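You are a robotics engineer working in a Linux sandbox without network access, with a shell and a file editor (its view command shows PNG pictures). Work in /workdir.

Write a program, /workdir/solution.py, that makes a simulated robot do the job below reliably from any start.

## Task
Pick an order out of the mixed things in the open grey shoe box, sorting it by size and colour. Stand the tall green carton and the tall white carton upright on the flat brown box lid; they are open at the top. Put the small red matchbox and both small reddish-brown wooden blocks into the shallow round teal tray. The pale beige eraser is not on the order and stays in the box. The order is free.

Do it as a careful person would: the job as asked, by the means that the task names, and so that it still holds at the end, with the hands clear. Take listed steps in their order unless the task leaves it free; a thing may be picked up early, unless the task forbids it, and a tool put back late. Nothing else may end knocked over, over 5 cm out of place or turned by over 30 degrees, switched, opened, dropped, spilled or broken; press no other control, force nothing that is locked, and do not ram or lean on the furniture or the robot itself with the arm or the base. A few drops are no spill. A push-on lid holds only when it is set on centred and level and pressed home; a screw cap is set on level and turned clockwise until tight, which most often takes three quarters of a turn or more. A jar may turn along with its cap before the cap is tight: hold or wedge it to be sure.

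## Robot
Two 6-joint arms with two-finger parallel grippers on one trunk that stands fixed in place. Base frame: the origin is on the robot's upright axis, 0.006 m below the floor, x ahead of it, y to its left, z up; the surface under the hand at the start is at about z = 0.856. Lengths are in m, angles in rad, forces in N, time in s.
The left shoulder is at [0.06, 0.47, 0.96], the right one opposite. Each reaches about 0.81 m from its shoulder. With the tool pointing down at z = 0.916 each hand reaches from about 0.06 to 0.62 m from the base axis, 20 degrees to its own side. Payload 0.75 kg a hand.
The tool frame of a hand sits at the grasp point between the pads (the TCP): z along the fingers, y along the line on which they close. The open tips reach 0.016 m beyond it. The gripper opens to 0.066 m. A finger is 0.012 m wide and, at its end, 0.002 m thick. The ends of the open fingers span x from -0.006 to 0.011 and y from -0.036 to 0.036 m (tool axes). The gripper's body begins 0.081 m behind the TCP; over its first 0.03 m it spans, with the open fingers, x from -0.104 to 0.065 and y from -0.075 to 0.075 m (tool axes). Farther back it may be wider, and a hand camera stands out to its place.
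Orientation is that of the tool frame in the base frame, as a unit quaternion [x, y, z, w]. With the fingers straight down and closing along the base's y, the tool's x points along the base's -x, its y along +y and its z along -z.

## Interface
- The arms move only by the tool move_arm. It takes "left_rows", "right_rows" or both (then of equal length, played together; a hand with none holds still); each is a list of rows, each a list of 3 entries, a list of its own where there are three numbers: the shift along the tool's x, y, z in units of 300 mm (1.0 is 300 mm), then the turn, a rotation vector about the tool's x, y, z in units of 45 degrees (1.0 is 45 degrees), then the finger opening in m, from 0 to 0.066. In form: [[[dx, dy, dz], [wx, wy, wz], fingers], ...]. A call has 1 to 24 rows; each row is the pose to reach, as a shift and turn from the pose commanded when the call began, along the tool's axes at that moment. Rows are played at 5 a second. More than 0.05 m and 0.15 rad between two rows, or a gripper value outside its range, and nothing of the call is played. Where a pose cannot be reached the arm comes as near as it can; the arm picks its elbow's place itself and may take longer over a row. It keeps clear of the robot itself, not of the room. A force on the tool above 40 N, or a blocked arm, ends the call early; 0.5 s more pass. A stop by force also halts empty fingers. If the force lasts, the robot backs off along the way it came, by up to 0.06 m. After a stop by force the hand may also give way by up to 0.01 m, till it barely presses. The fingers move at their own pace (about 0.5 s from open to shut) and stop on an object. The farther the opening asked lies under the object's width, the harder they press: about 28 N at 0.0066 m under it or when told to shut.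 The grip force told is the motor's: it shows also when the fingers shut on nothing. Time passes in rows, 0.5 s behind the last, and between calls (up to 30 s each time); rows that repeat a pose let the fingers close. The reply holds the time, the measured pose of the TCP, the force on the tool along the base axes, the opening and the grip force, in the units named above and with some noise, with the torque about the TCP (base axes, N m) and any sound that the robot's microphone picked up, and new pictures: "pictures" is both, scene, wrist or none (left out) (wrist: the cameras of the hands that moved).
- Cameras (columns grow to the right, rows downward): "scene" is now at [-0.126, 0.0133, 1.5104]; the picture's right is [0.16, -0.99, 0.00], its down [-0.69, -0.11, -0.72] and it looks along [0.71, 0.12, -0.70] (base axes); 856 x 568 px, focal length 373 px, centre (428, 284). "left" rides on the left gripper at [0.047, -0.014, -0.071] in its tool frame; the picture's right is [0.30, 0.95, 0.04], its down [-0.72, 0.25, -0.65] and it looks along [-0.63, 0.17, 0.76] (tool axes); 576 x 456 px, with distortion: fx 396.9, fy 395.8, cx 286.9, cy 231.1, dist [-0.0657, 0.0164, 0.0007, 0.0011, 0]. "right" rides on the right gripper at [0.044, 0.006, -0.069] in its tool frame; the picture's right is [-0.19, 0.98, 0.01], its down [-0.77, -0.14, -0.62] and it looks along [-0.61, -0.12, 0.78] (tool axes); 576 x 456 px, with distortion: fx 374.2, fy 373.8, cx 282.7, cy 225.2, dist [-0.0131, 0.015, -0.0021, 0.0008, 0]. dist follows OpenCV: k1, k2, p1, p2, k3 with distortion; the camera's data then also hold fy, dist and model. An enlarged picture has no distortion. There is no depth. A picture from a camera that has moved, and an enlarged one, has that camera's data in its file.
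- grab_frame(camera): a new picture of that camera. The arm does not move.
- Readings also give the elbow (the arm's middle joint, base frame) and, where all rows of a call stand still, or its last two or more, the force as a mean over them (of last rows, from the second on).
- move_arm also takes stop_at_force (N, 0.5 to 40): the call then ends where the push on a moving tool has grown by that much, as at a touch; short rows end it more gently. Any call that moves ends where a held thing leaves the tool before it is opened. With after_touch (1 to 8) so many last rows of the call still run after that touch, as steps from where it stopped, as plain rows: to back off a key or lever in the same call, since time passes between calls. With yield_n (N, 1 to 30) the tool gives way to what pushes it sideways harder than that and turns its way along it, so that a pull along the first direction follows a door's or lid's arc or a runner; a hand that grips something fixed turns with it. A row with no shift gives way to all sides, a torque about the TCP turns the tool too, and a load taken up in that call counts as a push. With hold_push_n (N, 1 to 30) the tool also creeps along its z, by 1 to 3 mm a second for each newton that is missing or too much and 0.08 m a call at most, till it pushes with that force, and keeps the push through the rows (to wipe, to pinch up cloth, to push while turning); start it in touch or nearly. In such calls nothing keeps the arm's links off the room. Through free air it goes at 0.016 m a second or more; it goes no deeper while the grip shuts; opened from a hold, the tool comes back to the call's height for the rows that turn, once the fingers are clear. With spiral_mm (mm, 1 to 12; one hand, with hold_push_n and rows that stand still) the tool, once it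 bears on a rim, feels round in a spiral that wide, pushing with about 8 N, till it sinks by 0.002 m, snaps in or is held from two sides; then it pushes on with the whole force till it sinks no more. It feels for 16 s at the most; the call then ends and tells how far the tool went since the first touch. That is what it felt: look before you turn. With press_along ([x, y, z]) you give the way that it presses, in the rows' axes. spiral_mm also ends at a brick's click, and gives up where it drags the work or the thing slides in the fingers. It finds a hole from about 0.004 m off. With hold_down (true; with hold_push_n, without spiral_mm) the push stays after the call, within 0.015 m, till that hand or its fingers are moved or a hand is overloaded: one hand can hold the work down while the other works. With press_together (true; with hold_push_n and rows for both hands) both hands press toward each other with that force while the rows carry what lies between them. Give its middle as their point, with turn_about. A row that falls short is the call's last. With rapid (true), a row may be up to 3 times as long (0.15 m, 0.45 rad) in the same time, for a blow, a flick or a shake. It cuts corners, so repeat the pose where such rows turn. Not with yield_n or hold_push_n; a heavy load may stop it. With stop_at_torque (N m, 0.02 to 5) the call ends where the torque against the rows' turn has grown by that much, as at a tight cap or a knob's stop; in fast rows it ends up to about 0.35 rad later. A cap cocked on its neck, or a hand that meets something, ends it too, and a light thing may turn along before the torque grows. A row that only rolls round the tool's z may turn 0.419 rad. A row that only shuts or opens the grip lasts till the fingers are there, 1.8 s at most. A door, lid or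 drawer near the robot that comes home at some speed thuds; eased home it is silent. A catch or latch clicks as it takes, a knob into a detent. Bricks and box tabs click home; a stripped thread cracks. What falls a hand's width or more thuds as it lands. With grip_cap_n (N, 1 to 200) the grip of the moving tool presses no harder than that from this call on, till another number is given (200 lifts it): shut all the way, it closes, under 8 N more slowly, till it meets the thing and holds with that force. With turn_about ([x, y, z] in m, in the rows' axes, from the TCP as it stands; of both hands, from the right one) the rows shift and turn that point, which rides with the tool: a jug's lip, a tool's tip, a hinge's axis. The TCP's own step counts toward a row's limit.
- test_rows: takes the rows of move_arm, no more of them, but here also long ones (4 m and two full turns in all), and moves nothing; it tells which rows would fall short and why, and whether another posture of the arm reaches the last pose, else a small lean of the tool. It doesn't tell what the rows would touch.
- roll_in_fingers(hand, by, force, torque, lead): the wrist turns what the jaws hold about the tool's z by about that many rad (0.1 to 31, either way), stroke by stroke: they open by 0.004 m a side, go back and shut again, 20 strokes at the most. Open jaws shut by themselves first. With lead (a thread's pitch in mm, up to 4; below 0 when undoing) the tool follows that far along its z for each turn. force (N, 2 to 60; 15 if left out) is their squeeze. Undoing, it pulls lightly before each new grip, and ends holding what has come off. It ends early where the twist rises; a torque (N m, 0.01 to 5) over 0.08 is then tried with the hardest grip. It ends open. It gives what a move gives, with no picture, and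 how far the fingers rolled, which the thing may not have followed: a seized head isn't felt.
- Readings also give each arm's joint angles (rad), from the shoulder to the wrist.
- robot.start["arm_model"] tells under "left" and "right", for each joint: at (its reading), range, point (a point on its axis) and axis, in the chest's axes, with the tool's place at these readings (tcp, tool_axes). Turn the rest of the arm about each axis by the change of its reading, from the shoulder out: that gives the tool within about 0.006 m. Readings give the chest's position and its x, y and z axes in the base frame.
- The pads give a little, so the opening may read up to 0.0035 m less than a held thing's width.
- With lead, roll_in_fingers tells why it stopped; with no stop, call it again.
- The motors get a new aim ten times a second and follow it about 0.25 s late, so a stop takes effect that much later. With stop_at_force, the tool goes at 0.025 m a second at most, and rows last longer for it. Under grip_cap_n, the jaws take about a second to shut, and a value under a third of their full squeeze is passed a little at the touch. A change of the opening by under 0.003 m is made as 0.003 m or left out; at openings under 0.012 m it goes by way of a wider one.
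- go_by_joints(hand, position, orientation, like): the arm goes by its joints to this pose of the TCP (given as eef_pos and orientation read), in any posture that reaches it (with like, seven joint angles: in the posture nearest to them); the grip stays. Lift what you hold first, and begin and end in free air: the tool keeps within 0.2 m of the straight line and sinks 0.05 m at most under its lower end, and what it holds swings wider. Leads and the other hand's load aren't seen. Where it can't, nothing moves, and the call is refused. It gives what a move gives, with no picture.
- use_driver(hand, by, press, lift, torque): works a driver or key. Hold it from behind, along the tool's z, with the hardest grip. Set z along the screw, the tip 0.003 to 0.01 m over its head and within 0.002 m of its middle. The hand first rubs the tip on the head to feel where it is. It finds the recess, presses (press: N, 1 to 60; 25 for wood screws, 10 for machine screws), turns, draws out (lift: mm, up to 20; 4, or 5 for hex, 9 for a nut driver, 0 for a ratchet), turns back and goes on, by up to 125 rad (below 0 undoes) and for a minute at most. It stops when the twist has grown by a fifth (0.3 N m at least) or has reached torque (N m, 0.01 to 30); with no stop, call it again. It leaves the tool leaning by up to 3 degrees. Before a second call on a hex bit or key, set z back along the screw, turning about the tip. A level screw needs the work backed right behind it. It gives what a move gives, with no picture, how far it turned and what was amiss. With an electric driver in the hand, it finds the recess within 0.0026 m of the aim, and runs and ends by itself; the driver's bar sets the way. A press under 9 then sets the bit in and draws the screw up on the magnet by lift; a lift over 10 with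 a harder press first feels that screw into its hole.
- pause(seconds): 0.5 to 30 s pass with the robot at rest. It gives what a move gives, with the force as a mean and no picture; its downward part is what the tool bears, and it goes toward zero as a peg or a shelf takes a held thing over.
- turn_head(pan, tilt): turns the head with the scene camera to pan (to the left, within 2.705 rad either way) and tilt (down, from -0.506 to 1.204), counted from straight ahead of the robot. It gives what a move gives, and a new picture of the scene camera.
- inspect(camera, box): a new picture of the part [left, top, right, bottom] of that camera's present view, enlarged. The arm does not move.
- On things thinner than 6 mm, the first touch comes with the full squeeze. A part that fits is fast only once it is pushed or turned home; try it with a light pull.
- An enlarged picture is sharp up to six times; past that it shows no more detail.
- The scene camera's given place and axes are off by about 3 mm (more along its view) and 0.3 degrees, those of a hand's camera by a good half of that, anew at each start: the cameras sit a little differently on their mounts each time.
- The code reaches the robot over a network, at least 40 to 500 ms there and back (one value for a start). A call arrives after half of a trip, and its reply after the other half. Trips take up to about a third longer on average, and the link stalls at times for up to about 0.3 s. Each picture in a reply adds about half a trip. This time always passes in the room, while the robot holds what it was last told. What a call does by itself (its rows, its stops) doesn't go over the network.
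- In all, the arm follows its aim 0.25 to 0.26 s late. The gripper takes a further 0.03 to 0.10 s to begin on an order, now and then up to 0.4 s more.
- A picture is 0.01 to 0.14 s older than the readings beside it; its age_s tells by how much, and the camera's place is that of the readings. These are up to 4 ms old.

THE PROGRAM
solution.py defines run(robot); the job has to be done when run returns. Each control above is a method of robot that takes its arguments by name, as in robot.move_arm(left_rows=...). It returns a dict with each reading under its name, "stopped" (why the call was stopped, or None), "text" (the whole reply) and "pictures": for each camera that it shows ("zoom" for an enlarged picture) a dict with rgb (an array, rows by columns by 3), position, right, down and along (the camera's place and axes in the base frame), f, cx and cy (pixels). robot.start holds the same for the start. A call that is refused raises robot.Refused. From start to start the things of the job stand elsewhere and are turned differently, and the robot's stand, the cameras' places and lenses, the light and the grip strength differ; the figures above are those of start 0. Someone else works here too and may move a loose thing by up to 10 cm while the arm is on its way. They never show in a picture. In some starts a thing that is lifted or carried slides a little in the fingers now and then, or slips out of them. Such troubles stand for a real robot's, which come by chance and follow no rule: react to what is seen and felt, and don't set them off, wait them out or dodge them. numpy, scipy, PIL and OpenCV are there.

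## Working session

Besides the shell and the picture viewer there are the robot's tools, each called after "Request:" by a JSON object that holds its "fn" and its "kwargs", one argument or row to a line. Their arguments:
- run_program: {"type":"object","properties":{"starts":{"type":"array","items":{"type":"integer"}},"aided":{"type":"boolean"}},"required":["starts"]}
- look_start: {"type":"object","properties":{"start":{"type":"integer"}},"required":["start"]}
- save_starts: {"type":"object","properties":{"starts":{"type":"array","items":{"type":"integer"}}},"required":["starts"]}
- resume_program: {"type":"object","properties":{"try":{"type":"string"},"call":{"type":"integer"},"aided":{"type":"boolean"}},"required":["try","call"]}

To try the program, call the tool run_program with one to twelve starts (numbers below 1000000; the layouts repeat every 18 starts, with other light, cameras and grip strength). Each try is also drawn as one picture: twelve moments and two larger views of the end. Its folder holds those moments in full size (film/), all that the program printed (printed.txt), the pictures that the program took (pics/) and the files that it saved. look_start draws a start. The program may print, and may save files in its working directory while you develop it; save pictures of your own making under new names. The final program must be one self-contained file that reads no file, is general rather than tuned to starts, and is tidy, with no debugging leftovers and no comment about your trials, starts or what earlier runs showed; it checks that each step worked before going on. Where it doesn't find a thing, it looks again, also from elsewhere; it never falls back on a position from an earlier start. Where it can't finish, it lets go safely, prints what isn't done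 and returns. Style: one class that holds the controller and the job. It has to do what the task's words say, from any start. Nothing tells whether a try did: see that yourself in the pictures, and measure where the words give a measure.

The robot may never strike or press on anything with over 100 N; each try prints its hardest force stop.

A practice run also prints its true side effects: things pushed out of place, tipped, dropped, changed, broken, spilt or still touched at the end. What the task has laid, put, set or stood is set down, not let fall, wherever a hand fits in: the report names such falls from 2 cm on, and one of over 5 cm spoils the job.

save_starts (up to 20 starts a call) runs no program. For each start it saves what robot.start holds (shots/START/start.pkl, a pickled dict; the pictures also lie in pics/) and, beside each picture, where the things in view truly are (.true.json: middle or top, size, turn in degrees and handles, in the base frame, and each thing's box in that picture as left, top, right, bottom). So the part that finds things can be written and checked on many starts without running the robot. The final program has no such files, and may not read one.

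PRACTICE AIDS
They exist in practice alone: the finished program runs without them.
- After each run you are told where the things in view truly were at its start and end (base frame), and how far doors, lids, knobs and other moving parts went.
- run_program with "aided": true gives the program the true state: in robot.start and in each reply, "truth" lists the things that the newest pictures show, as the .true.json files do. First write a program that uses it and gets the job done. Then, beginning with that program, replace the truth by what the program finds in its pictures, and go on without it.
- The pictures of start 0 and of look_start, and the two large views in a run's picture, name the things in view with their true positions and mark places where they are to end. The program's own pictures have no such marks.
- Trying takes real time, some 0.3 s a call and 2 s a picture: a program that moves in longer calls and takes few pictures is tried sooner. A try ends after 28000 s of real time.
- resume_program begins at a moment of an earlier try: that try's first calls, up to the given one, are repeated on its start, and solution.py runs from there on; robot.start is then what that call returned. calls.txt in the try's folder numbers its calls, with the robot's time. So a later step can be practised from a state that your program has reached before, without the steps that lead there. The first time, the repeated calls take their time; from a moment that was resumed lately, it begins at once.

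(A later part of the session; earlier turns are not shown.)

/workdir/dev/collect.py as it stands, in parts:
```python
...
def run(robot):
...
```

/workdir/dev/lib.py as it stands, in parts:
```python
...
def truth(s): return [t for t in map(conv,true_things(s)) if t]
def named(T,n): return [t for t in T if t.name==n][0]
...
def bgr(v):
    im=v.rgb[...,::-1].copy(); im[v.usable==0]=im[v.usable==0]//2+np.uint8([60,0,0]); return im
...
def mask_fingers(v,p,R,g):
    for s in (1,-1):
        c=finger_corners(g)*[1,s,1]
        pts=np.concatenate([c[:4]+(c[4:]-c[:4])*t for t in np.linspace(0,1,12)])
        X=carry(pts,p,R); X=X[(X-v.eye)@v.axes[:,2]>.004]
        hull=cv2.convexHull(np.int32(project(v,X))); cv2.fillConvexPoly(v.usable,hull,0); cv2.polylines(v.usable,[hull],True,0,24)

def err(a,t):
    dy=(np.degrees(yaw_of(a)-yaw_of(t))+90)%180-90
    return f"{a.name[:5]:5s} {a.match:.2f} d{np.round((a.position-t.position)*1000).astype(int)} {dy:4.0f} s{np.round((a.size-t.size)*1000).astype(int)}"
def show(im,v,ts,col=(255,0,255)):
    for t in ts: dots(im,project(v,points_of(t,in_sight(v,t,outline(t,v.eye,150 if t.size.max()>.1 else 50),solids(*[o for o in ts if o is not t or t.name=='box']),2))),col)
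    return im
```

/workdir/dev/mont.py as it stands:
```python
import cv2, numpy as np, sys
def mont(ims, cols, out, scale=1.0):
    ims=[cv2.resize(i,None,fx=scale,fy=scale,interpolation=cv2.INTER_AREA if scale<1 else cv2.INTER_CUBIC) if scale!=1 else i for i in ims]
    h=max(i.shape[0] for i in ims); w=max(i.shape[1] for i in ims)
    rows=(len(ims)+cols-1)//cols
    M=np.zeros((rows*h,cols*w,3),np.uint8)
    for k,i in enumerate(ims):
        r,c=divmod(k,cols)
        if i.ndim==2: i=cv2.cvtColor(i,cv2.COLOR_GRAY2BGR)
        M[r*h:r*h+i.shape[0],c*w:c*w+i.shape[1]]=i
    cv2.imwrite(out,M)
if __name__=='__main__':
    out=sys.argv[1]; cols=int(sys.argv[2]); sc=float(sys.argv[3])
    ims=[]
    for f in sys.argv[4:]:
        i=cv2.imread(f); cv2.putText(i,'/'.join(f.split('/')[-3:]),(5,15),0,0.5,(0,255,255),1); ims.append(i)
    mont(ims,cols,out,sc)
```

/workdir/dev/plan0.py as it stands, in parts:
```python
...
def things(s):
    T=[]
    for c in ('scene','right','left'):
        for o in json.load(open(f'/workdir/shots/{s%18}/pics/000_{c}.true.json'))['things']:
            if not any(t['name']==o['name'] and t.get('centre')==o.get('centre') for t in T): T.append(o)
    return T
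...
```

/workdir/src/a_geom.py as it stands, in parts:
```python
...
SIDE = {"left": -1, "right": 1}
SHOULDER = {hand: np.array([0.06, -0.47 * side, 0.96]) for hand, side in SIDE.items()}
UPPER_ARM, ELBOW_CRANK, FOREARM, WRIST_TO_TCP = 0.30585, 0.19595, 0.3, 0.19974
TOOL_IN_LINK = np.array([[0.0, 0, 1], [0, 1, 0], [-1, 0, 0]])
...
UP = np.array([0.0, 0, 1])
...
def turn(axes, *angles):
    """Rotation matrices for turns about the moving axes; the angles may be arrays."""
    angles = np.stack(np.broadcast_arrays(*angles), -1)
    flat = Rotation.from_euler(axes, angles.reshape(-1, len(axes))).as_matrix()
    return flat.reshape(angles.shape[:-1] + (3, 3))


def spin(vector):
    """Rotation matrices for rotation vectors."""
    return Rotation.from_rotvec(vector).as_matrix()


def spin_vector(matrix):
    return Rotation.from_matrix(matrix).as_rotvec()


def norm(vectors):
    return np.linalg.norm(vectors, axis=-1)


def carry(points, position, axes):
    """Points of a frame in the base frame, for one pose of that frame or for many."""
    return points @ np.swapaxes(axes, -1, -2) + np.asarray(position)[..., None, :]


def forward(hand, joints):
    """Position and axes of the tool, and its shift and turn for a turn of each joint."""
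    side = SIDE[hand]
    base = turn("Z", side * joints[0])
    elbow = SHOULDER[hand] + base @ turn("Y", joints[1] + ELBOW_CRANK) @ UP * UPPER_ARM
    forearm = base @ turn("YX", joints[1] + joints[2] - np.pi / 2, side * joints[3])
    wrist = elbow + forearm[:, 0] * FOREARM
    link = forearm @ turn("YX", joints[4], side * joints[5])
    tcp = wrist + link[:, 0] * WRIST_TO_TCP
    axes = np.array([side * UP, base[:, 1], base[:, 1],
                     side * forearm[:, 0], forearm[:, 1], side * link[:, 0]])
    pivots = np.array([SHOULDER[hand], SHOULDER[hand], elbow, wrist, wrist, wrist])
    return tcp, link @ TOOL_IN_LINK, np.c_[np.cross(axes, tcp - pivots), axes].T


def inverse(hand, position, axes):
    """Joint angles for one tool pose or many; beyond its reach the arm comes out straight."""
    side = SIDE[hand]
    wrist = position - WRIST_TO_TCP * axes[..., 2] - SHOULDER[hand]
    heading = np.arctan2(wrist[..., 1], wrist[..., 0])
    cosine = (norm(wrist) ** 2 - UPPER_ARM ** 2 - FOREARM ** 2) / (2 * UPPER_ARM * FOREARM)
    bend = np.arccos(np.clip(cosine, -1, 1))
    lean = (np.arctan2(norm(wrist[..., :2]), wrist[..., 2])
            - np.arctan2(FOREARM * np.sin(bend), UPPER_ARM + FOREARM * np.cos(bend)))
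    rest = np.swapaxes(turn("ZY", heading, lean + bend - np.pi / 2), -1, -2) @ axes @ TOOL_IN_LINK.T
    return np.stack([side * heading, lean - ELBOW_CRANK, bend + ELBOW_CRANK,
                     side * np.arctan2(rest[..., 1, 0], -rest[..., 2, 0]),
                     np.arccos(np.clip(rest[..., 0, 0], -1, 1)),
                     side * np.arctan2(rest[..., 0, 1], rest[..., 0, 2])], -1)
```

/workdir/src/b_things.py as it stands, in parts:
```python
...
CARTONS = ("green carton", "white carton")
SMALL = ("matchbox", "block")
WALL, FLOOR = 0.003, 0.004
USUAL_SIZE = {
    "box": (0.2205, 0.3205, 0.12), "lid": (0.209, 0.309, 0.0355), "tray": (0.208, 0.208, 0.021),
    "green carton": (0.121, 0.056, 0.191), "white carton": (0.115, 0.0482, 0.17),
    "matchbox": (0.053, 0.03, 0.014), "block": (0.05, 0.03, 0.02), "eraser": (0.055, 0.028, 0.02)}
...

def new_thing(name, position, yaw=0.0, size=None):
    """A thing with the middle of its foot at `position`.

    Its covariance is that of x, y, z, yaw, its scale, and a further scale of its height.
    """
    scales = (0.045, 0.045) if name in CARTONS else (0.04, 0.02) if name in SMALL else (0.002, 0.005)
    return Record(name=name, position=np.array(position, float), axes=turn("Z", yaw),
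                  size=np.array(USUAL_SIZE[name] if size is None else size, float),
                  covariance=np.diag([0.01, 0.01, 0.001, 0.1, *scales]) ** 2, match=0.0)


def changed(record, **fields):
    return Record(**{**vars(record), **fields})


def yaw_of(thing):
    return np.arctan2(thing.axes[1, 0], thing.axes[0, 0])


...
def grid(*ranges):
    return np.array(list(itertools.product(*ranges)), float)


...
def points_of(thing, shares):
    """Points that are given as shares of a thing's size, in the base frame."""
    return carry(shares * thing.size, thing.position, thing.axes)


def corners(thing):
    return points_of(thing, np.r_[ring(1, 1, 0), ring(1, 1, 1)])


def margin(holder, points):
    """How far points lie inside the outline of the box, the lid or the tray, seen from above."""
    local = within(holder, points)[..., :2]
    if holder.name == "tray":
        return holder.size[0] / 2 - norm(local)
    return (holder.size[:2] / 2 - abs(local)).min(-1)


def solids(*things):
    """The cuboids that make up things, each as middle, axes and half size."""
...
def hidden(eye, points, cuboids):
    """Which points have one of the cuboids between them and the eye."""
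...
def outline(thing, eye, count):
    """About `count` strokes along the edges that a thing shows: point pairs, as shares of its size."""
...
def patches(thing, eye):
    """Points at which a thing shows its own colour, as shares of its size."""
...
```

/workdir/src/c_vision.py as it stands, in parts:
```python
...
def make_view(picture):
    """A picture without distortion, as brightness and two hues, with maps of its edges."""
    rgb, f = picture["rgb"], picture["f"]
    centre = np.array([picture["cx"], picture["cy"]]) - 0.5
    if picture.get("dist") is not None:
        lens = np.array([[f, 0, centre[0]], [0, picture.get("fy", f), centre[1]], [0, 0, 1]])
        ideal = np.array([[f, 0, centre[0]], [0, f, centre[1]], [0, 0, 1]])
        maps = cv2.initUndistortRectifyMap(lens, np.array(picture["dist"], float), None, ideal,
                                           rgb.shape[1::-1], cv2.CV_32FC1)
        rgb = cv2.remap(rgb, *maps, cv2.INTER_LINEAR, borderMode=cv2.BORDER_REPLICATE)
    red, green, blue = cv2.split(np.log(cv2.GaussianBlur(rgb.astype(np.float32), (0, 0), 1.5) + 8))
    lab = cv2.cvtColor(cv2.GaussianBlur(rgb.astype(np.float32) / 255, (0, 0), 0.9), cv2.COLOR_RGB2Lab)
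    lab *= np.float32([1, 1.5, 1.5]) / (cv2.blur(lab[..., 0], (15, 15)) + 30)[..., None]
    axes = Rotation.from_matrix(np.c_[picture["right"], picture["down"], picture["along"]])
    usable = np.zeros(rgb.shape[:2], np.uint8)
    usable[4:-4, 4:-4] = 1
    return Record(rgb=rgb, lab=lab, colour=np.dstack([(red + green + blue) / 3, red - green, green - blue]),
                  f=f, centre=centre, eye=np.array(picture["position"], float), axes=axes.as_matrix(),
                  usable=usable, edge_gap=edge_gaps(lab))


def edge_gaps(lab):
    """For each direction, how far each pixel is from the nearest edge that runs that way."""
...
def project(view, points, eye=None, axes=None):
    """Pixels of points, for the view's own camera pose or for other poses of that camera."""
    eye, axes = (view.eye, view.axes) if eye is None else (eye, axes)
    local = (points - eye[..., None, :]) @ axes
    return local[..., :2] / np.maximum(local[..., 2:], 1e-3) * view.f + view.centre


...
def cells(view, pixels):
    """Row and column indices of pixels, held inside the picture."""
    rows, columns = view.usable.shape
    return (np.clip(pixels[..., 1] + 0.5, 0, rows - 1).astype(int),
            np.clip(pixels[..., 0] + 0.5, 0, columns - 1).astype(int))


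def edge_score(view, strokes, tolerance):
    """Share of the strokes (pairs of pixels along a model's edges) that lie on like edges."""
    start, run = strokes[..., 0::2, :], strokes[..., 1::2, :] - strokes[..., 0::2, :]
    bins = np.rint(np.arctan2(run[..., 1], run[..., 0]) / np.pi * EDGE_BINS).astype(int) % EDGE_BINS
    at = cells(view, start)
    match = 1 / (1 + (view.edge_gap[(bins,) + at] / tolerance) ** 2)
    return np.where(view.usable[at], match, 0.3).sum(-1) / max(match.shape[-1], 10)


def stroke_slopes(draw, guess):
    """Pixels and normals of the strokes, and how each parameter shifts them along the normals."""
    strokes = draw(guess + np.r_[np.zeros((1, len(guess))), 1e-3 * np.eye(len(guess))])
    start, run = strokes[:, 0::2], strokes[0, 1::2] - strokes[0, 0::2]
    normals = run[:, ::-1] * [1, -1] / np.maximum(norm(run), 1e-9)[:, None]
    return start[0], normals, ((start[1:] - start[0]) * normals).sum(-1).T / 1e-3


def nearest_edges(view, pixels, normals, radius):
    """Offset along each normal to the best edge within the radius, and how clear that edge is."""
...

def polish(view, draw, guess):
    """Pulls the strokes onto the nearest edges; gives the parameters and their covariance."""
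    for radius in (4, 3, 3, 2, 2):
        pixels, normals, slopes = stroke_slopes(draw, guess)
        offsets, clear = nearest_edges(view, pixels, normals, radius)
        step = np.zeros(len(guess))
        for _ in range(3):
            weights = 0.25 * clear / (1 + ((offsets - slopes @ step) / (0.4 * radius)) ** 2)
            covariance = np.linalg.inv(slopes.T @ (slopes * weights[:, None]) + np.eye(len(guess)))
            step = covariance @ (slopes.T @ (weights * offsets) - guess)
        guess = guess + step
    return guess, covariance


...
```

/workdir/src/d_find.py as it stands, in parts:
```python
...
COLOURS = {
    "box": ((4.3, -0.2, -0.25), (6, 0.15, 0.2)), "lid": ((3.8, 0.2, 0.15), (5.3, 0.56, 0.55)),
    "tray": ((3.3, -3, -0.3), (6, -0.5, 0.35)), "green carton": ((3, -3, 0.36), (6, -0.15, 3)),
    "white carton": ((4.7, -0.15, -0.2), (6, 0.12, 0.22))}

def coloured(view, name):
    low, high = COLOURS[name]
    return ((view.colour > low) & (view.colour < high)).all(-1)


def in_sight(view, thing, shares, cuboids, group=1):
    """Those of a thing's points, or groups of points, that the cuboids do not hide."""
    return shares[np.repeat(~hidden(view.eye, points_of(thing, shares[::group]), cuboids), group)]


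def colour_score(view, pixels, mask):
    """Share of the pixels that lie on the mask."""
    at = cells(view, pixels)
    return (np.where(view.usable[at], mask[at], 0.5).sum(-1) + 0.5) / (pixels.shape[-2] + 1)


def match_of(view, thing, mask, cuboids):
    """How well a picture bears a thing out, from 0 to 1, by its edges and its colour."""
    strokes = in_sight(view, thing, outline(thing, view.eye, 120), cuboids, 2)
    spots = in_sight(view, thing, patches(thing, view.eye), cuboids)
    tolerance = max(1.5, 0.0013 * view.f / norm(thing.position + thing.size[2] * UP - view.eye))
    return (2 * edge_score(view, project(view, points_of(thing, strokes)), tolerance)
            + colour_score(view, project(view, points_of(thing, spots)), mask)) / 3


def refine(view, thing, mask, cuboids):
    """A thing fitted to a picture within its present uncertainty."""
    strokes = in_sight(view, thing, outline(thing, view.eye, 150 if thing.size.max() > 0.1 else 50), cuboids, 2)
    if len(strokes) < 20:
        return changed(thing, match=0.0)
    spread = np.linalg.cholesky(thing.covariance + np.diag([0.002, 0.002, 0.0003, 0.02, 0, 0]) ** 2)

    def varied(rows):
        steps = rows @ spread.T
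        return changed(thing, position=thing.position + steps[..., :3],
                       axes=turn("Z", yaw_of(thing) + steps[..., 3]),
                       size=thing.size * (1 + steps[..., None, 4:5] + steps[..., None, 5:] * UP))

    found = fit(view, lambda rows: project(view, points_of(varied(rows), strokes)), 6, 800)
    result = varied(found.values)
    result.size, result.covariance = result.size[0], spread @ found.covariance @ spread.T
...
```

```bash
cd /workdir && python3 - <<'EOF'
s=open('src/a_geom.py').read()
a=s.index('def forward'); b=s.index('def inverse')
s=s[:a]+'''def forward(hand, joints):
    """Position and axes of the tool for one set of joint angles or many."""
    side = SIDE[hand]
    waist, shoulder, elbow, roll, pitch, twist = np.moveaxis(joints, -1, 0)
    upper_arm = turn("ZY", side * waist, shoulder + ELBOW_CRANK)
    forearm = turn("ZYX", side * waist, shoulder + elbow - np.pi / 2, side * roll)
    link = forearm @ turn("YX", pitch, side * twist)
    tcp = UPPER_ARM * upper_arm[..., 2] + FOREARM * forearm[..., 0] + WRIST_TO_TCP * link[..., 0]
    return SHOULDER[hand] + tcp, link @ TOOL_IN_LINK


'''+s[b:]
s=s.replace('''    return Rotation.from_rotvec(vector).as_matrix()
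''','''    return Rotation.from_rotvec(vectors.reshape(-1, 3)).as_matrix().reshape(vectors.shape + (3,))
''').replace('def spin(vector):','def spin(vectors):')
s=s.replace('''def carry(''','''def unit(vectors):
    return vectors / np.maximum(norm(vectors), 1e-9)[..., None]


def carry(''')
open('src/a_geom.py','w').write(s)

s=open('src/b_things.py').read()
a=s.index('def new_thing'); b=s.index('def changed')
s=s[:a]+'''def new_thing(name, position, yaw=0.0, size=None):
    """A thing with the middle of its foot at `position`."""
    return Record(name=name, position=np.array(position, float), axes=turn("Z", yaw),
                  size=np.array(USUAL_SIZE[name] if size is None else size, float), match=0.0)


'''+s[b:]
s=s.replace("return np.arctan2(thing.axes[1, 0], thing.axes[0, 0])","return np.arctan2(thing.axes[..., 1, 0], thing.axes[..., 0, 0])")
open('src/b_things.py','w').write(s)

s=open('src/c_vision.py').read()
a=s.index('def polish')
s=s[:a]+'''def polish(sketches, guess):
    """Pulls the strokes onto the nearest edges; gives the parameters and their covariance."""
    for radius in (4, 3, 3, 2, 2):
        parts = []
        for view, draw in sketches:
            pixels, normals, slopes = stroke_slopes(draw, guess)
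            parts.append((slopes, *nearest_edges(view, pixels, normals, radius)))
        slopes, offsets, clear = (np.concatenate(column) for column in zip(*parts))
        step = np.zeros(len(guess))
        for _ in range(3):
            weights = 0.25 * clear / (1 + ((offsets - slopes @ step) / (0.4 * radius)) ** 2)
            covariance = np.linalg.inv(slopes.T @ (slopes * weights[:, None]) + np.eye(len(guess)))
            step = covariance @ (slopes.T @ (weights * offsets) - guess)
        guess = guess + step
    return guess, covariance


def fit(sketches, tries):
    """The best values of six parameters, each scaled to be about -1 to 1 beforehand.

    Each sketch is a view and a function that draws the strokes in it for rows of parameters.
    """
    def score(rows, tolerance):
        edges = [edge_score(view, draw(rows), tolerance) for view, draw in sketches]
        return np.mean(edges, axis=0) - 0.004 * (rows ** 2).sum(-1)

    random = np.random.default_rng(0)
    slopes = np.concatenate([stroke_slopes(draw, np.zeros(6))[2] for _, draw in sketches])
    metric = slopes.T @ slopes / len(slopes)
    rows = np.r_[np.zeros((1, 6)), random.normal(size=(tries, 6))]
    scale = np.clip(np.sqrt(np.trace(metric)) / 3, 3, 24)
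    while True:
        ranked = rows[np.argsort(-score(rows, max(0.6 * scale, 1.5)))[:400]]
        kept = []
        while len(ranked) and len(kept) < 16:
            kept.append(ranked[0])
            apart = ranked - ranked[0]
            ranked = ranked[((apart @ metric) * apart).sum(-1) > scale ** 2]
        if scale < 2:
            break
        spread = np.linalg.cholesky(np.linalg.inv(4 * np.eye(6) + 3 * metric / scale ** 2))
        around = np.repeat(kept, 70, axis=0)
        rows = np.r_[kept, around + random.normal(size=around.shape) @ spread.T]
        scale *= 0.72
    polished = [polish(sketches, row) for row in kept[:5]]
    return polished[score(np.array([row for row, _ in polished]), 1.5).argmax()]


'''
s=s.replace("normals = run[:, ::-1] * [1, -1] / np.maximum(norm(run), 1e-9)[:, None]","normals = unit(run[:, ::-1] * [1, -1])")
s=s.replace('''def edge_score(''','''def shows(view, points):
    """Which points lie in the usable part of a picture."""
    return view.usable[cells(view, project(view, points))] > 0


def silhouette(view, points, grown=0):
    """Mask of the convex outline of those points that lie before the camera, grown by some pixels."""
    mask = np.zeros_like(view.usable)
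    points = points[(points - view.eye) @ view.axes[:, 2] > 0.004]
    if len(points):
        hull = cv2.convexHull(np.int32(np.rint(project(view, points))))
        cv2.fillConvexPoly(mask, hull, 1)
        cv2.polylines(mask, [hull], True, 1, 1 + 2 * grown)
    return mask > 0


def edge_score(''')
open('src/c_vision.py','w').write(s)

s=open('src/d_find.py').read()
a=s.index('def coloured')
s=s[:a]+'''def coloured(view, name):
    """Mask of the pixels that have the colour of a thing."""
    if name not in view.masks:
        low, high = COLOURS[name]
        view.masks[name] = ((view.colour > low) & (view.colour < high)).all(-1)
    return view.masks[name]


def in_sight(view, thing, shares, others, group=1):
    """Those of a thing's points, or groups of points, that no thing hides."""
    cuboids = solids(*others) + (solids(thing) if thing.name == "box" else [])
    return shares[np.repeat(~hidden(view.eye, points_of(thing, shares[::group]), cuboids), group)]


def strokes_of(view, thing, others, count):
    return in_sight(view, thing, outline(thing, view.eye, count), others, 2)


def likeness(view, thing, strokes, spots, tolerance):
    """How well a picture bears out one pose of a thing or many, from 0 to 1, by edges and colour."""
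    at = cells(view, project(view, points_of(thing, spots)))
    colour = (np.where(view.usable[at], coloured(view, thing.name)[at], 0.5).sum(-1) + 0.5) / (len(spots) + 1)
    distance = np.median(norm(thing.position + thing.size[2] * UP - view.eye))
    edges = edge_score(view, project(view, points_of(thing, strokes)), max(1.5, tolerance * view.f / distance))
    return (2 * edges + colour) / 3


def match_of(view, thing, others):
    spots = in_sight(view, thing, patches(thing, view.eye), others)
    return likeness(view, thing, strokes_of(view, thing, others, 120), spots, 0.0013)


def refine(views, thing, others, doubt=(0.001, 0.003, 0.003)):
    """A thing fitted to some pictures; in doubt are also its level, its scale and its height."""
    step = min(0.008, thing.size.max() / 16)
    ray = thing.position + thing.size[2] * UP - views[0].eye

    def varied(rows):
        x, y, yaw, rise, scale, stretch = np.moveaxis(rows * [step, step, 0.08, *doubt], -1, 0)[..., None]
        slide = (rise + (scale + stretch) * thing.size[2]) * ray / ray[2] * [1, 1, 0]
        return changed(thing, position=thing.position + np.concatenate([x, y, rise], -1) + slide,
                       axes=turn("Z", yaw_of(thing) + yaw[..., 0]),
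                       size=thing.size * (1 + scale + stretch * UP)[..., None, :])

    def sketch(view, strokes):
        return view, lambda rows: project(view, points_of(varied(rows), strokes))

    outlines = [strokes_of(view, thing, others, 150 if thing.size.max() > 0.1 else 50) for view in views]
    sketches = [sketch(view, strokes) for view, strokes in zip(views, outlines) if len(strokes) > 20]
    if not sketches:
        return changed(thing, match=0.0)
    result = varied(fit(sketches, 800)[0])
    result.size = result.size[0]
    result.match = match_of(views[0], result, others)
    return result


def search(view, thing, places, others, count):
    """The likeliest poses of a thing that stands on one of the places, turned any way."""
    places = places[shows(view, places + thing.size[2] * UP)]
    if not len(places):
        return []
    step = thing.size[:2].max() / 16
    poses = []
    for yaw in [0] if thing.name == "tray" else np.arange(-0.5, 0.5, 1 / 24) * np.pi:
        model = changed(thing, position=places.mean(0), axes=turn("Z", yaw))
        scores = likeness(view, changed(model, position=places), strokes_of(view, model, others, 60),
                          patches(model, view.eye), 0.6 * step)
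        poses.append(np.c_[places, np.full(len(places), yaw), scores])
    poses, found = np.concatenate(poses), []
    while len(poses) and len(found) < count:
        best = poses[poses[:, 4].argmax()]
        found.append(changed(thing, position=best[:3], axes=turn("Z", best[3])))
        poses = poses[(norm(poses[:, :2] - best[:2]) > 3 * step) | (abs(np.sin(poses[:, 3] - best[3])) > 0.4)]
    return found


def places_around(middle, reach, thing):
    """A level grid of places within reach (along x and y) of the middle, fine enough for a thing."""
    step = thing.size[:2].max() / 16
    return middle + grid(*[np.arange(-span, span, step) for span in reach], [0])


def best_of(things):
    return max(things, key=lambda thing: thing.match)


def find(view, thing, places, others, **doubt):
    """The best fit of a thing on one of the places; its match tells whether it is there."""
    guesses = search(view, thing, places, others if thing.name in CARTONS else [], 3)
    return best_of([changed(thing, match=0.0)] + [refine([view], guess, others, **doubt) for guess in guesses])


def find_small(view, places, others, names=SMALL):
    """The small things that lie on these places, on whichever face."""
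    found = []
    while len(found) < 3:
        mask = coloured(view, names[0])
        for thing in found:
            mask = mask & ~silhouette(view, corners(thing), 3)
        tops = places + 0.017 * UP
        width = int(0.008 * view.f / np.median(norm(tops - view.eye)))
        core = cv2.erode(np.uint8(mask), np.ones((width, width), np.uint8))
        spots = places[(core[cells(view, project(view, tops))] > 0) & ~hidden(view.eye, tops, solids(*others))]
        fits = []
        for face in ([0, 1, 2], [0, 2, 1], [1, 2, 0]):
            for name in names:
                shape = new_thing(name, places[0], size=np.array(USUAL_SIZE[name])[face])
                fits.append(find(view, shape, spots, others + found, doubt=(0.001, 0.04, 0.02)))
            if best_of(fits).match > 0.75:
                break
        if best_of(fits).match < 0.6:
            break
        found.append(best_of(fits))
    return found


def mark_small(view, ground):
    """Sets the colours of the small things apart from that of the ground on which they lie."""
    ground = ground[shows(view, ground)]
    light, red, _ = np.moveaxis(view.colour - np.median(view.colour[cells(view, project(view, ground))], 0), -1, 0)
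    view.masks.update(dict.fromkeys(SMALL, red > 0.085), eraser=(red < -0.03) & (light > 0.1))


def align(view, pivot, covariance, landmarks, others):
    """Shifts a hand's camera, and turns it about the pivot, until the landmarks fit its picture.

    Gives the view so moved, that shift and turn, their covariance, and how well the edges fit.
    """
    strokes = np.concatenate([
        points_of(thing, strokes_of(view, thing, [other for other in landmarks + others if other is not thing],
                                    int(500 * thing.size[:2].mean()))) for thing in landmarks])
    strokes = strokes[np.repeat((abs(project(view, strokes[::2]) - view.centre) < view.centre + 20).all(-1), 2)]
    if shows(view, strokes[::2]).sum() < 15:
        return view, np.zeros(6), covariance, 0.0
    spread = np.linalg.cholesky(covariance)

    def camera(rows):
        steps = rows @ spread.T
        turns = spin(steps[..., 3:])
        return pivot + steps[..., :3] + turns @ (view.eye - pivot), turns @ view.axes

    values, rest = fit([(view, lambda rows: project(view, strokes, *camera(rows)))], 3000)
    moved = changed(view, **dict(zip(("eye", "axes"), camera(values))))
    strokes = strokes[np.repeat(shows(moved, strokes[::2]), 2)]
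    return moved, spread @ values, spread @ rest @ spread.T, edge_score(moved, project(moved, strokes), 1.5)


'''
open('src/d_find.py','w').write(s)
s=open('src/c_vision.py').read()
s=s.replace("usable=usable, edge_gap=edge_gaps(lab))","usable=usable, edge_gap=edge_gaps(lab), masks={})")
open('src/c_vision.py','w').write(s)
s=open('dev/lib.py').read()
s=s.replace("in_sight(v,t,outline(t,v.eye,150 if t.size.max()>.1 else 50),solids(*[o for o in ts if o is not t or t.name=='box']),2)","strokes_of(v,t,[o for o in ts if o is not t],150 if t.size.max()>.1 else 50)")
open('dev/lib.py','w').write(s)
EOF
cat > dev/t7.py <<'EOF'
from lib import *
ims=[]
def look(h,arm,o,things):
    v=make_view(o['pictures'][h]); p0=np.array(o[h+'_eef_pos']); R0=Rotation.from_quat(o[h+'_orientation']).as_matrix()
    mask_fingers(v,p0,R0,.066); q=np.delete(o[h+'_joint angles'],2)
    P,R=forward(h,q+arm.x[:6]+np.r_[np.zeros((1,6)),1e-4*np.eye(6)]); p=P[0]+arm.x[6:]
    H=np.c_[np.c_[P[1:]-P[0],spin_vector(R[1:]@R[0].T)].T/1e-4,np.eye(6,3)]
    v.eye=p+R[0]@R0.T@(v.eye-p0); v.axes=R[0]@R0.T@v.axes
    arm.P[6:,6:]+=np.eye(3)*.002**2
    W=.007*np.r_[np.cross(np.eye(3),p-things[0].position-.06*UP).T,np.eye(3)]
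    S=H@arm.P@H.T+W@W.T
    v,d,C,e=align(v,p,S,things[:3],things[3:])
    K=arm.P@H.T@np.linalg.inv(S)
    if e>.5: arm.x+=K@d; arm.P-=K@(S-C)@K.T
    return v,d,e
for st in (36,39,40,47,49,53):
    L=pickle.load(open(f'/workdir/runs/008_start{st}/log.pkl','rb')); T=truth(st); t0=time.time()
    v=make_view([o for n,k,o,c in L if n=='turn_head'][0]['pictures']['scene'])
    Z=[make_view(o['pictures']['zoom']) for n,k,o,c in L if n=='inspect']
    b=new_thing('box',[.42,0,.85])
    b=find(v,b,places_around(b.position,(.22,.5),b),[],doubt=(.012,0,0))
    b=refine([Z[1]],b,[],(.005,0,0)); print(st,err(b,named(T,'box'))); ts=[b]
    off=b.position-named(T,'box').position
    for t in T: t.position=t.position+off
    for n in('lid','tray'):
        t=new_thing(n,b.position); t=find(Z[0],t,places_around(b.position,(.22,.7),t),[b]); ts.append(t)
    for n in CARTONS:
        t=new_thing(n,b.position+FLOOR*UP); P=places_around(t.position,(.2,.2),t); P=P[margin(b,P)>.025]
        t=find(Z[1],t,P,ts,doubt=(.001,.045,.045)); print('  ',err(t,named(T,n))); ts.append(t)
    for h in SIDE:
        arm=Record(x=np.zeros(9),P=np.diag([.018]*3+[.04]*3+[.005]*3)**2); V=[]
        O=[o for n,k,o,c in L[1:] if h in o['pictures']]
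        for o in O[:6]:
            v,d,e=look(h,arm,o,ts); V.append(v); line=f'   {h} {e:.2f} {np.round(d*1000).astype(int)}'
            if h=='right':
                P=places_around(b.position+FLOOR*UP,(.2,.2),new_thing('block',UP)); P=P[margin(b,P)>.01]; P=P[~hidden(v.eye,P+.017*UP,solids(*ts))]
                t0=time.time(); mark_small(v,P); F=find_small(v,P,ts)+find_small(v,P,ts,('eraser',))
                for f in F: line+=' | '+err(f,min(T,key=lambda t:norm(t.position-f.position)+(t.size.max()>.1)))
                line+=f' {time.time()-t0:.1f}'
                if len(V)<3: ims.append(show(bgr(v),v,ts+F))
            print(line)
        if h=='left':
            for i in (3,4): ts[i]=refine([Z[1]]+V[:2],ts[i],ts[:i]+ts[i+1:],(.001,.02,.06)); print('  ',err(ts[i],named(T,ts[i].name)))
mont(ims,4,'/workdir/view/a.png',.85)
EOF
python3 dev/t7.py
```

```text
36 box   0.88 d[-2  1  0]    0 s[0 0 0]
   green 0.73 d[1 0 0]    1 s[2 1 7]
   white 0.88 d[-8  0  0]    2 s[1 1 5]
   left 0.85 [ -4  -1   5 -45  31  40]
   left 0.96 [-1 -1 -1  2 -1  4]
   left 0.89 [ 0  0 -1  3  0 10]
   left 0.82 [ 2  0  2  2  3 -2]
   left 0.91 [-1 -2  0  3  0 -2]
   left 0.92 [-2  3  0 -2  1  2]
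   green 0.73 d[2 0 0]    1 s[1 0 1]
   white 0.82 d[0 1 0]    0 s[-2  0  0]
   right 0.89 [ -2   4  -5 -24 -20  31] | block 0.81 d[-1  1  0]    1 s[ 0 -1 -2] | block 0.80 d[-1  1  0]   -0 s[ 0  0 -2] | match 0.77 d[-2  1  0]    2 s[0 0 0] | erase 0.87 d[-1  1  0]    1 s[-2 -1 -1] 1.1
   right 0.91 [ 3 -2 -2  9 -8  1] | match 0.77 d[ 2 -2  0]    1 s[ 5  1 -7] | match 0.73 d[1 1 0]    1 s[0 0 0] | match 0.75 d[1 3 0]   -1 s[ 4  1 -7] | erase 0.81 d[0 2 0]    1 s[-2 -1 -1] | erase 0.74 d[-13  73   0]   52 s[-19  -8  34] 1.6
   right 0.92 [ 0  0  0 -2  0  0] | block 0.94 d[1 0 0]   -0 s[ 0  0 -2] | match 0.84 d[1 0 0]    1 s[-1 -1  0] | block 0.71 d[-3  1  0]   -0 s[4 2 0] | erase 0.79 d[0 1 0]    1 s[-1 -1  0] | erase 0.67 d[26 89  0]   40 s[-18  -8  35] 1.6
   right 0.84 [ 0 -2 -2  6 -6  3] | match 0.87 d[1 1 0]    1 s[0 0 0] | block 0.82 d[2 0 0]   -1 s[ 0  0 -1] | block 0.70 d[1 0 0]    3 s[ 1  0 -1] | erase 0.76 d[0 1 0]    2 s[-1 -1 -1] 1.4
   right 0.90 [-3  1  0 -2 -5  3] | match 0.80 d[-1  0  0]    2 s[ 0 -1  0] | block 0.82 d[-1  0  0]    0 s[-1 -1 -2] | block 0.76 d[-2  1  0]    1 s[-1 -1 -2] | erase 0.84 d[-2  1  0]    1 s[-2 -1 -1] 1.1
   right 0.92 [ 1  0  1  3 -2 -1] | block 0.79 d[1 1 0]    1 s[ 0 -1 -2] | match 0.77 d[2 3 0]   -0 s[ 4  1 -7] | match 0.76 d[ -1 -11   0]    1 s[-24 -17  39] | erase 0.86 d[0 1 0]    0 s[-2 -1 -1] | erase 0.66 d[22 70  0]  -14 s[-18  -8  35] 1.6
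39 box   0.92 d[-5 -3  2]   -0 s[0 0 0]
   green 0.87 d[32 -2  0]   -0 s[  3   2 -26]
   white 0.88 d[-5  0  0]    0 s[0 0 3]
   left 0.75 [ -8  -9   2 -16 -50 -11]
   left 0.83 [-2 -2  3 10 -8 21]
   left 0.67 [-2 -1 -4  3 -7  8]
   left 0.78 [ 2 -3  1 12  4 10]
   left 0.87 [-1 -3  1  4 -3  5]
   left 0.89 [-1 -2  1  4 -3  2]
   green 0.83 d[1 0 0]   -0 s[ 0  1 -2]
   white 0.88 d[-1  0  0]   -0 s[-1 -1 -1]
   right 0.82 [-8 -7  1  6 11 13] | block 0.82 d[ 2 -3  0]   -1 s[-2 -1  1] | match 0.78 d[ 1 -2  0]    1 s[ 1  1 -1] | match 0.78 d[ 3 -2  0]   -0 s[ 2  0 -5] | erase 0.76 d[ 1 -2  0]    1 s[-2 -1 -1] | erase 0.70 d[ 1 75  0]  -48 s[ 6 -9 10] 0.8
   right 0.80 [ 1 -2  4 13  9  3] | match 0.82 d[ 0 -2  0]    1 s[ 2  0 -4] | match 0.80 d[1 0 0]   -1 s[ 0  0 -1] 1.1
   right 0.79 [-2 -3 -1 12 -4  2] | match 0.85 d[1 1 0]   -1 s[ 0  0 -1] | match 0.78 d[1 0 0]    1 s[ 1 -1 -5] | erase 0.72 d[1 1 0]    2 s[-2 -1 -1] 1.3
   right 0.77 [ 1 -2 -1  4  0  3] | match 0.80 d[1 0 0]    0 s[ 0  0 -1] | match 0.77 d[2 2 0]   -4 s[ 3  0 -4] | erase 0.79 d[1 1 0]   -0 s[-1 -1 -1] 0.9
   right 0.93 [ 2  1  1  3 10 -3] | match 0.84 d[0 1 0]   -1 s[ 0  0 -1] | match 0.83 d[2 1 0]   -1 s[ 1  0 -5] | erase 0.85 d[0 1 0]   -0 s[-2 -1 -1] 0.8
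   right 0.84 [-1  0 -1 -4 -4  3] | match 0.81 d[ 2 -1  0]   -0 s[ 2  0 -5] | match 0.81 d[ 2 -1  0]    1 s[ 1 -1 -5] | match 0.80 d[1 0 0]    0 s[ 0  1 -1] | erase 0.84 d[0 1 0]    0 s[-2 -1 -1] | erase 0.71 d[-24  42   0]   89 s[-22 -10  35] 0.9
40 box   0.89 d[-1  0 -1]    0 s[0 0 0]
   green 0.84 d[-5 -1  0]    0 s[0 0 4]
   white 0.85 d[-10  55   0]  -16 s[-5 -2 -9]
   left 0.82 [ -2  -5   3 -14 -35 -14]
   left 0.84 [-1  1 -1  2 -1  5]
   left 0.83 [1 0 0 2 5 0]
   left 0.88 [1 0 0 4 5 2]
   left 0.88 [ 1 -1  0  0  4  1]
   left 0.94 [ 0  1  2 -1 -2  2]
   green 0.83 d[-1  0  0]    0 s[1 0 4]
   white 0.83 d[-7 65  0]   -5 s[-4 -1 -3]
   right 0.89 [ -4   9   7  90  22 -57] | block 0.72 d[ 0 -1  0]   -2 s[ 1 -9 10] | block 0.68 d[-3  0  0]   -3 s[2 1 0] | erase 0.78 d[-34  72   0]   19 s[8 0 1] | erase 0.79 d[-7 79  0]   19 s[8 0 1] | erase 0.67 d[ 1 89  0]  -25 s[ 7 -8  9] 1.8
   right 0.86 [-3 -1  1 -2 -7 11] | match 0.92 d[0 0 0]    0 s[ 1  0 -1] | match 0.81 d[1 2 0]   -1 s[ 4  1 -6] | match 0.65 d[-1 -1  0]    2 s[ 3  1 -6] | erase 0.76 d[-36  73   0]  -71 s[10 -7 10] | erase 0.75 d[1 1 0]    3 s[-1  0  0] | erase 0.78 d[18 88  0]  -70 s[ 9 -8 10] 2.0
   right 0.73 [ 1 -1 -1  3 -1  2] | block 0.94 d[0 1 0]    1 s[0 0 0] | block 0.85 d[1 1 0]    3 s[0 0 0] | match 0.81 d[-1  1  0]    2 s[ 1  0 -1] | erase 0.75 d[-26  90   0]  -71 s[ 9 -8  9] | erase 0.83 d[2 0 0]    1 s[-2 -1 -1] | erase 0.71 d[ 25 104   0]  -70 s[ 7 -8  9] 2.0
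   right 0.86 [ 1  1 -1 -1  6 -4] | match 0.82 d[1 0 0]   -1 s[ 1  0 -1] | match 0.76 d[ 0 -2  0]   -1 s[ 3  0 -6] | erase 0.79 d[0 0 0]   -0 s[-1  0  0] | erase 0.75 d[21 69  0]  -40 s[6 0 6] 1.6
   right 0.84 [-2 -1  2  3 -2 -7] | match 0.80 d[1 1 0]    0 s[ 2  0 -6] | match 0.78 d[-1  0  0]   -1 s[ 1  0 -1] | match 0.70 d[-1 -1  0]    1 s[ 3  0 -6] | erase 0.74 d[ 20 120   0]  -83 s[-19  -8  36] | erase 0.69 d[  3 100   0]  -83 s[-20  -9  34] | erase 0.68 d[ 12 156   0]  -25 s[9 1 1] 2.7
   right 0.88 [ 1  1  0 -4 -3  1] | block 0.97 d[1 0 0]   -1 s[0 0 0] | match 0.80 d[2 0 0]   -2 s[ 1 -1 -6] | match 0.78 d[1 0 0]   -1 s[ 1  0 -1] | erase 0.74 d[-28  55   0]  -71 s[ 7 -8  8] | erase 0.75 d[22 69  0]  -71 s[ 7 -8  9] | erase 0.70 d[2 0 0]    2 s[-1 -1  0] 2.0
47 box   0.91 d[-1  5  1]   -0 s[0 0 0]
   green 0.87 d[-4  0  0]   -1 s[-6 -2 10]
   white 0.77 d[-1  0  0]    1 s[-2 -1  2]
   left 0.83 [  1  10   7 -14 -16 -78]
   left 0.86 [ 3  3 -3 -1 -1 -9]
   left 0.81 [ 0 -2  0  9  2 -1]
   left 0.82 [ 0 -2  2 13 -2 -4]
   left 0.82 [-3  0  1 -3 -9 -4]
   left 0.80 [ 1  3  0 -2 -4 -3]
   green 0.84 d[1 0 0]    1 s[0 1 0]
   white 0.74 d[ 0 -1  0]    1 s[-2 -1  0]
   right 0.83 [ -2   7  -3 -27  10  33] | match 0.86 d[1 1 0]   -1 s[0 0 0] | block 0.83 d[ 0 -1  0]   -2 s[ 0  0 -2] | match 0.71 d[0 1 0]   -3 s[ 2 -1 -8] | erase 0.84 d[-1  1  0]   -1 s[-1 -1  0] 1.1
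   right 0.92 [  2  -1   0 -13   6  -1] | match 0.85 d[1 1 0]   -1 s[0 0 0] | block 0.76 d[1 0 0]    2 s[ 0  0 -2] | block 0.76 d[0 0 0]   -1 s[-1 -1 -2] | erase 0.86 d[-1  1  0]    1 s[-1 -1 -1] | erase 0.93 d[ 3 76  0]   35 s[ 6 -9  7] 0.8
   right 0.94 [-2  0  1 -3 -1 -1] | match 0.88 d[0 0 0]   -1 s[1 0 0] | block 0.84 d[-1 -1  0]   -2 s[ 0  0 -2] | block 0.75 d[-1 -1  0]   -0 s[-1 -1 -2] 0.8
   right 0.75 [ 1 -1 -1  1 -3  6] | block 0.86 d[ 0 -1  0]   -0 s[-1 -1 -2] | match 0.85 d[1 0 0]   -0 s[0 0 0] | erase 0.81 d[0 0 0]    1 s[-1 -1  0] 1.0
   right 0.86 [ 1  1 -2 -4  2  0] | match 0.83 d[2 0 0]   -0 s[0 0 0] | block 0.81 d[1 0 0]   -0 s[-1 -1 -2] | block 0.78 d[ 0 -1  0]   -1 s[-1 -1 -2] | erase 0.85 d[0 1 0]    0 s[-1 -1  0] 0.8
   right 0.88 [-1  1  0 -3 -3  2] | block 0.83 d[1 0 0]   -0 s[-3  0  6] | match 0.77 d[ 0 -5  0]   -2 s[ 4  0 -7] | erase 0.72 d[0 0 0]   -2 s[-1  0  0] 1.1
49 box   0.86 d[2 3 0]    0 s[0 0 0]
   green 0.74 d[ 2 -1  0]   -0 s[-5 -2  0]
   white 0.85 d[-19  74   0]   -8 s[ 9  3 13]
   left 0.87 [  3   8  -8 -26  54  36]
   left 0.87 [ -1   0   3 -17   4 -13]
   left 0.91 [ 0 -1  1 -2  2 -5]
   left 0.82 [-1  1 -1  0 -1 -3]
   left 0.94 [2 1 0 2 0 1]
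   left 0.91 [-1  0  0 -2 -5 -1]
   green 0.69 d[-2 -1  0]   -0 s[1 1 1]
   white 0.17 d[-4 79  0]   -7 s[11  4  1]
   right 0.93 [  2   2   3  41  43 -42] | match 0.81 d[ 1 -1  0]    0 s[-1 -2 -5] | match 0.76 d[0 0 0]   -0 s[2 0 0] | match 0.68 d[-4 12  0]   -2 s[-24 -18  35] | erase 0.87 d[0 1 0]    1 s[-2 -1 -1] | erase 0.77 d[28 66  0]   85 s[  2 -12   9] | erase 0.73 d[-69  64   0]   -7 s[ 2 -4  1] 1.7
   right 0.91 [-1 -2  3  6 -3  1] | block 0.83 d[-1 -3  0]   -1 s[-3 -2  1] | match 0.74 d[ 0 -1  0]   -2 s[ 0 -2 -5] | match 0.72 d[-5 -9  0]    1 s[-20 -15  39] | erase 0.90 d[ 0 -1  0]    0 s[-1 -1 -1] | erase 0.69 d[-34 158   0]   28 s[ 3 -3  2] | erase 0.66 d[  2 105   0]  -28 s[  2 -12  10] 2.1
   right 0.87 [-2  2 -1  0  0 -2] | block 0.88 d[-1  0  0]   -0 s[-2 -1  2] | match 0.79 d[0 1 0]   -2 s[ 0 -2 -5] | match 0.77 d[-1  2  0]    0 s[1 0 0] | erase 0.86 d[-1  2  0]    1 s[-1  0  0] | erase 0.71 d[  7 112   0]  -86 s[-25 -12  37] 1.3
   right 0.85 [ 3 -1 -3 10  5 -3] | match 0.84 d[1 1 0]   -2 s[ 0 -2 -5] | block 0.78 d[-3  0  0]    2 s[-3 -1  2] | block 0.75 d[-2  0  0]   -0 s[0 1 6] | erase 0.89 d[-1  2  0]    0 s[-2 -1 -1] | erase 0.74 d[  8 125   0]  -20 s[-26 -12  37] | erase 0.61 d[ 26 133   0]   80 s[ 2 -4  1] 1.3
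   right 0.80 [ 1 -1  4  0  4 -2] | match 0.85 d[0 0 0]   -1 s[ 1 -1 -5] | match 0.79 d[0 1 0]    0 s[ 2  0 -4] | match 0.65 d[0 0 0]   -1 s[2 0 0] | erase 0.60 d[-36 121   0]   43 s[  1 -12   9] 1.6
   right 0.90 [-2 -1 -1 -1  1 -1] | block 0.90 d[-1 -2  0]   -1 s[-2 -1  2] | match 0.83 d[-2  0  0]   -1 s[2 0 0] | block 0.81 d[-4 -2  0]   -1 s[-2 -1  2] | erase 0.89 d[-2 -1  0]   -0 s[-1 -1  0] | erase 0.68 d[  4 138   0]    1 s[ 1 -4  1] 1.3
53 box   0.90 d[ 2 -3 -1]    0 s[0 0 0]
   green 0.82 d[13  0  0]   -0 s[ -1   0 -17]
   white 0.77 d[ 1 -1  0]    0 s[-2 -1 -4]
   left 0.90 [  2  -5  -5  63 -79 -62]
   left 0.78 [ 3 -3 -1  2  0 -1]
   left 0.86 [ 0  0 -1 -1  1 -1]
   left 0.74 [ 0  0  0  2  0 -3]
   left 0.83 [ 1  0  0 -1  1  4]
   left 0.80 [0 1 0 3 0 1]
   green 0.76 d[-1  1  0]   -1 s[1 0 3]
   white 0.78 d[ 0 -1  0]    0 s[-1  0 -1]
   right 0.85 [  5  -7  -9 -58   0  18] | match 0.84 d[-60   0   0]   59 s[ 0 -2 -8] | match 0.79 d[ 1 -2  0]    0 s[ 1 -1 -8] | block 0.70 d[-1 -2  0]   -1 s[-2 -1 -2] | erase 0.88 d[-1  0  0]   -0 s[-1 -1 -1] 1.0
   right 0.88 [ 1  2 -1 -4  1 -2] | block 0.84 d[ 0 -1  0]    3 s[-2 -1 -2] | match 0.80 d[-60   1   0]   58 s[ 0 -2 -8] | block 0.78 d[-1 -1  0]   -2 s[-1 -1 -2] | erase 0.86 d[-1  0  0]    0 s[-1 -1 -1] 0.9
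   right 0.88 [-1  0  0  8 -2  5] | match 0.85 d[ 1 -2  0]    0 s[ 1 -1 -8] | match 0.82 d[-60  -1   0]   58 s[-1 -2 -8] | match 0.77 d[ 0 -4  0]    0 s[ 1 -1 -7] | erase 0.82 d[-1 -1  0]    0 s[-2 -1 -1] 0.7
   right 0.92 [-2 -1  0  2 -7  6] | match 0.84 d[-60  -1   0]   59 s[ 0 -2 -8] | match 0.82 d[ 0 -3  0]    0 s[ 1 -1 -8] | erase 0.79 d[-1 -1  0]    2 s[-1 -1  0] | erase 0.74 d[-54 105   0]   56 s[  4 -11   6] 0.9
   right 0.84 [ 2 -1  0  1  0  0] | match 0.86 d[-59   1   0]   58 s[ 0 -2 -8] | block 0.85 d[ 0 -1  0]   -1 s[-1 -1 -2] | block 0.83 d[ 0 -1  0]    0 s[-2 -1 -2] | erase 0.87 d[0 0 0]    1 s[-2 -1 -1] 0.7
   right 0.79 [ 0  2  2  3  1 -1] | block 0.85 d[-1 -1  0]    1 s[-1 -1 -1] | match 0.83 d[-60   2   0]   59 s[ 0 -2 -8] | match 0.78 d[1 0 0]   -0 s[ 0 -2 -8] | erase 0.78 d[-1  1  0]    1 s[-1 -1  0] 0.7
```

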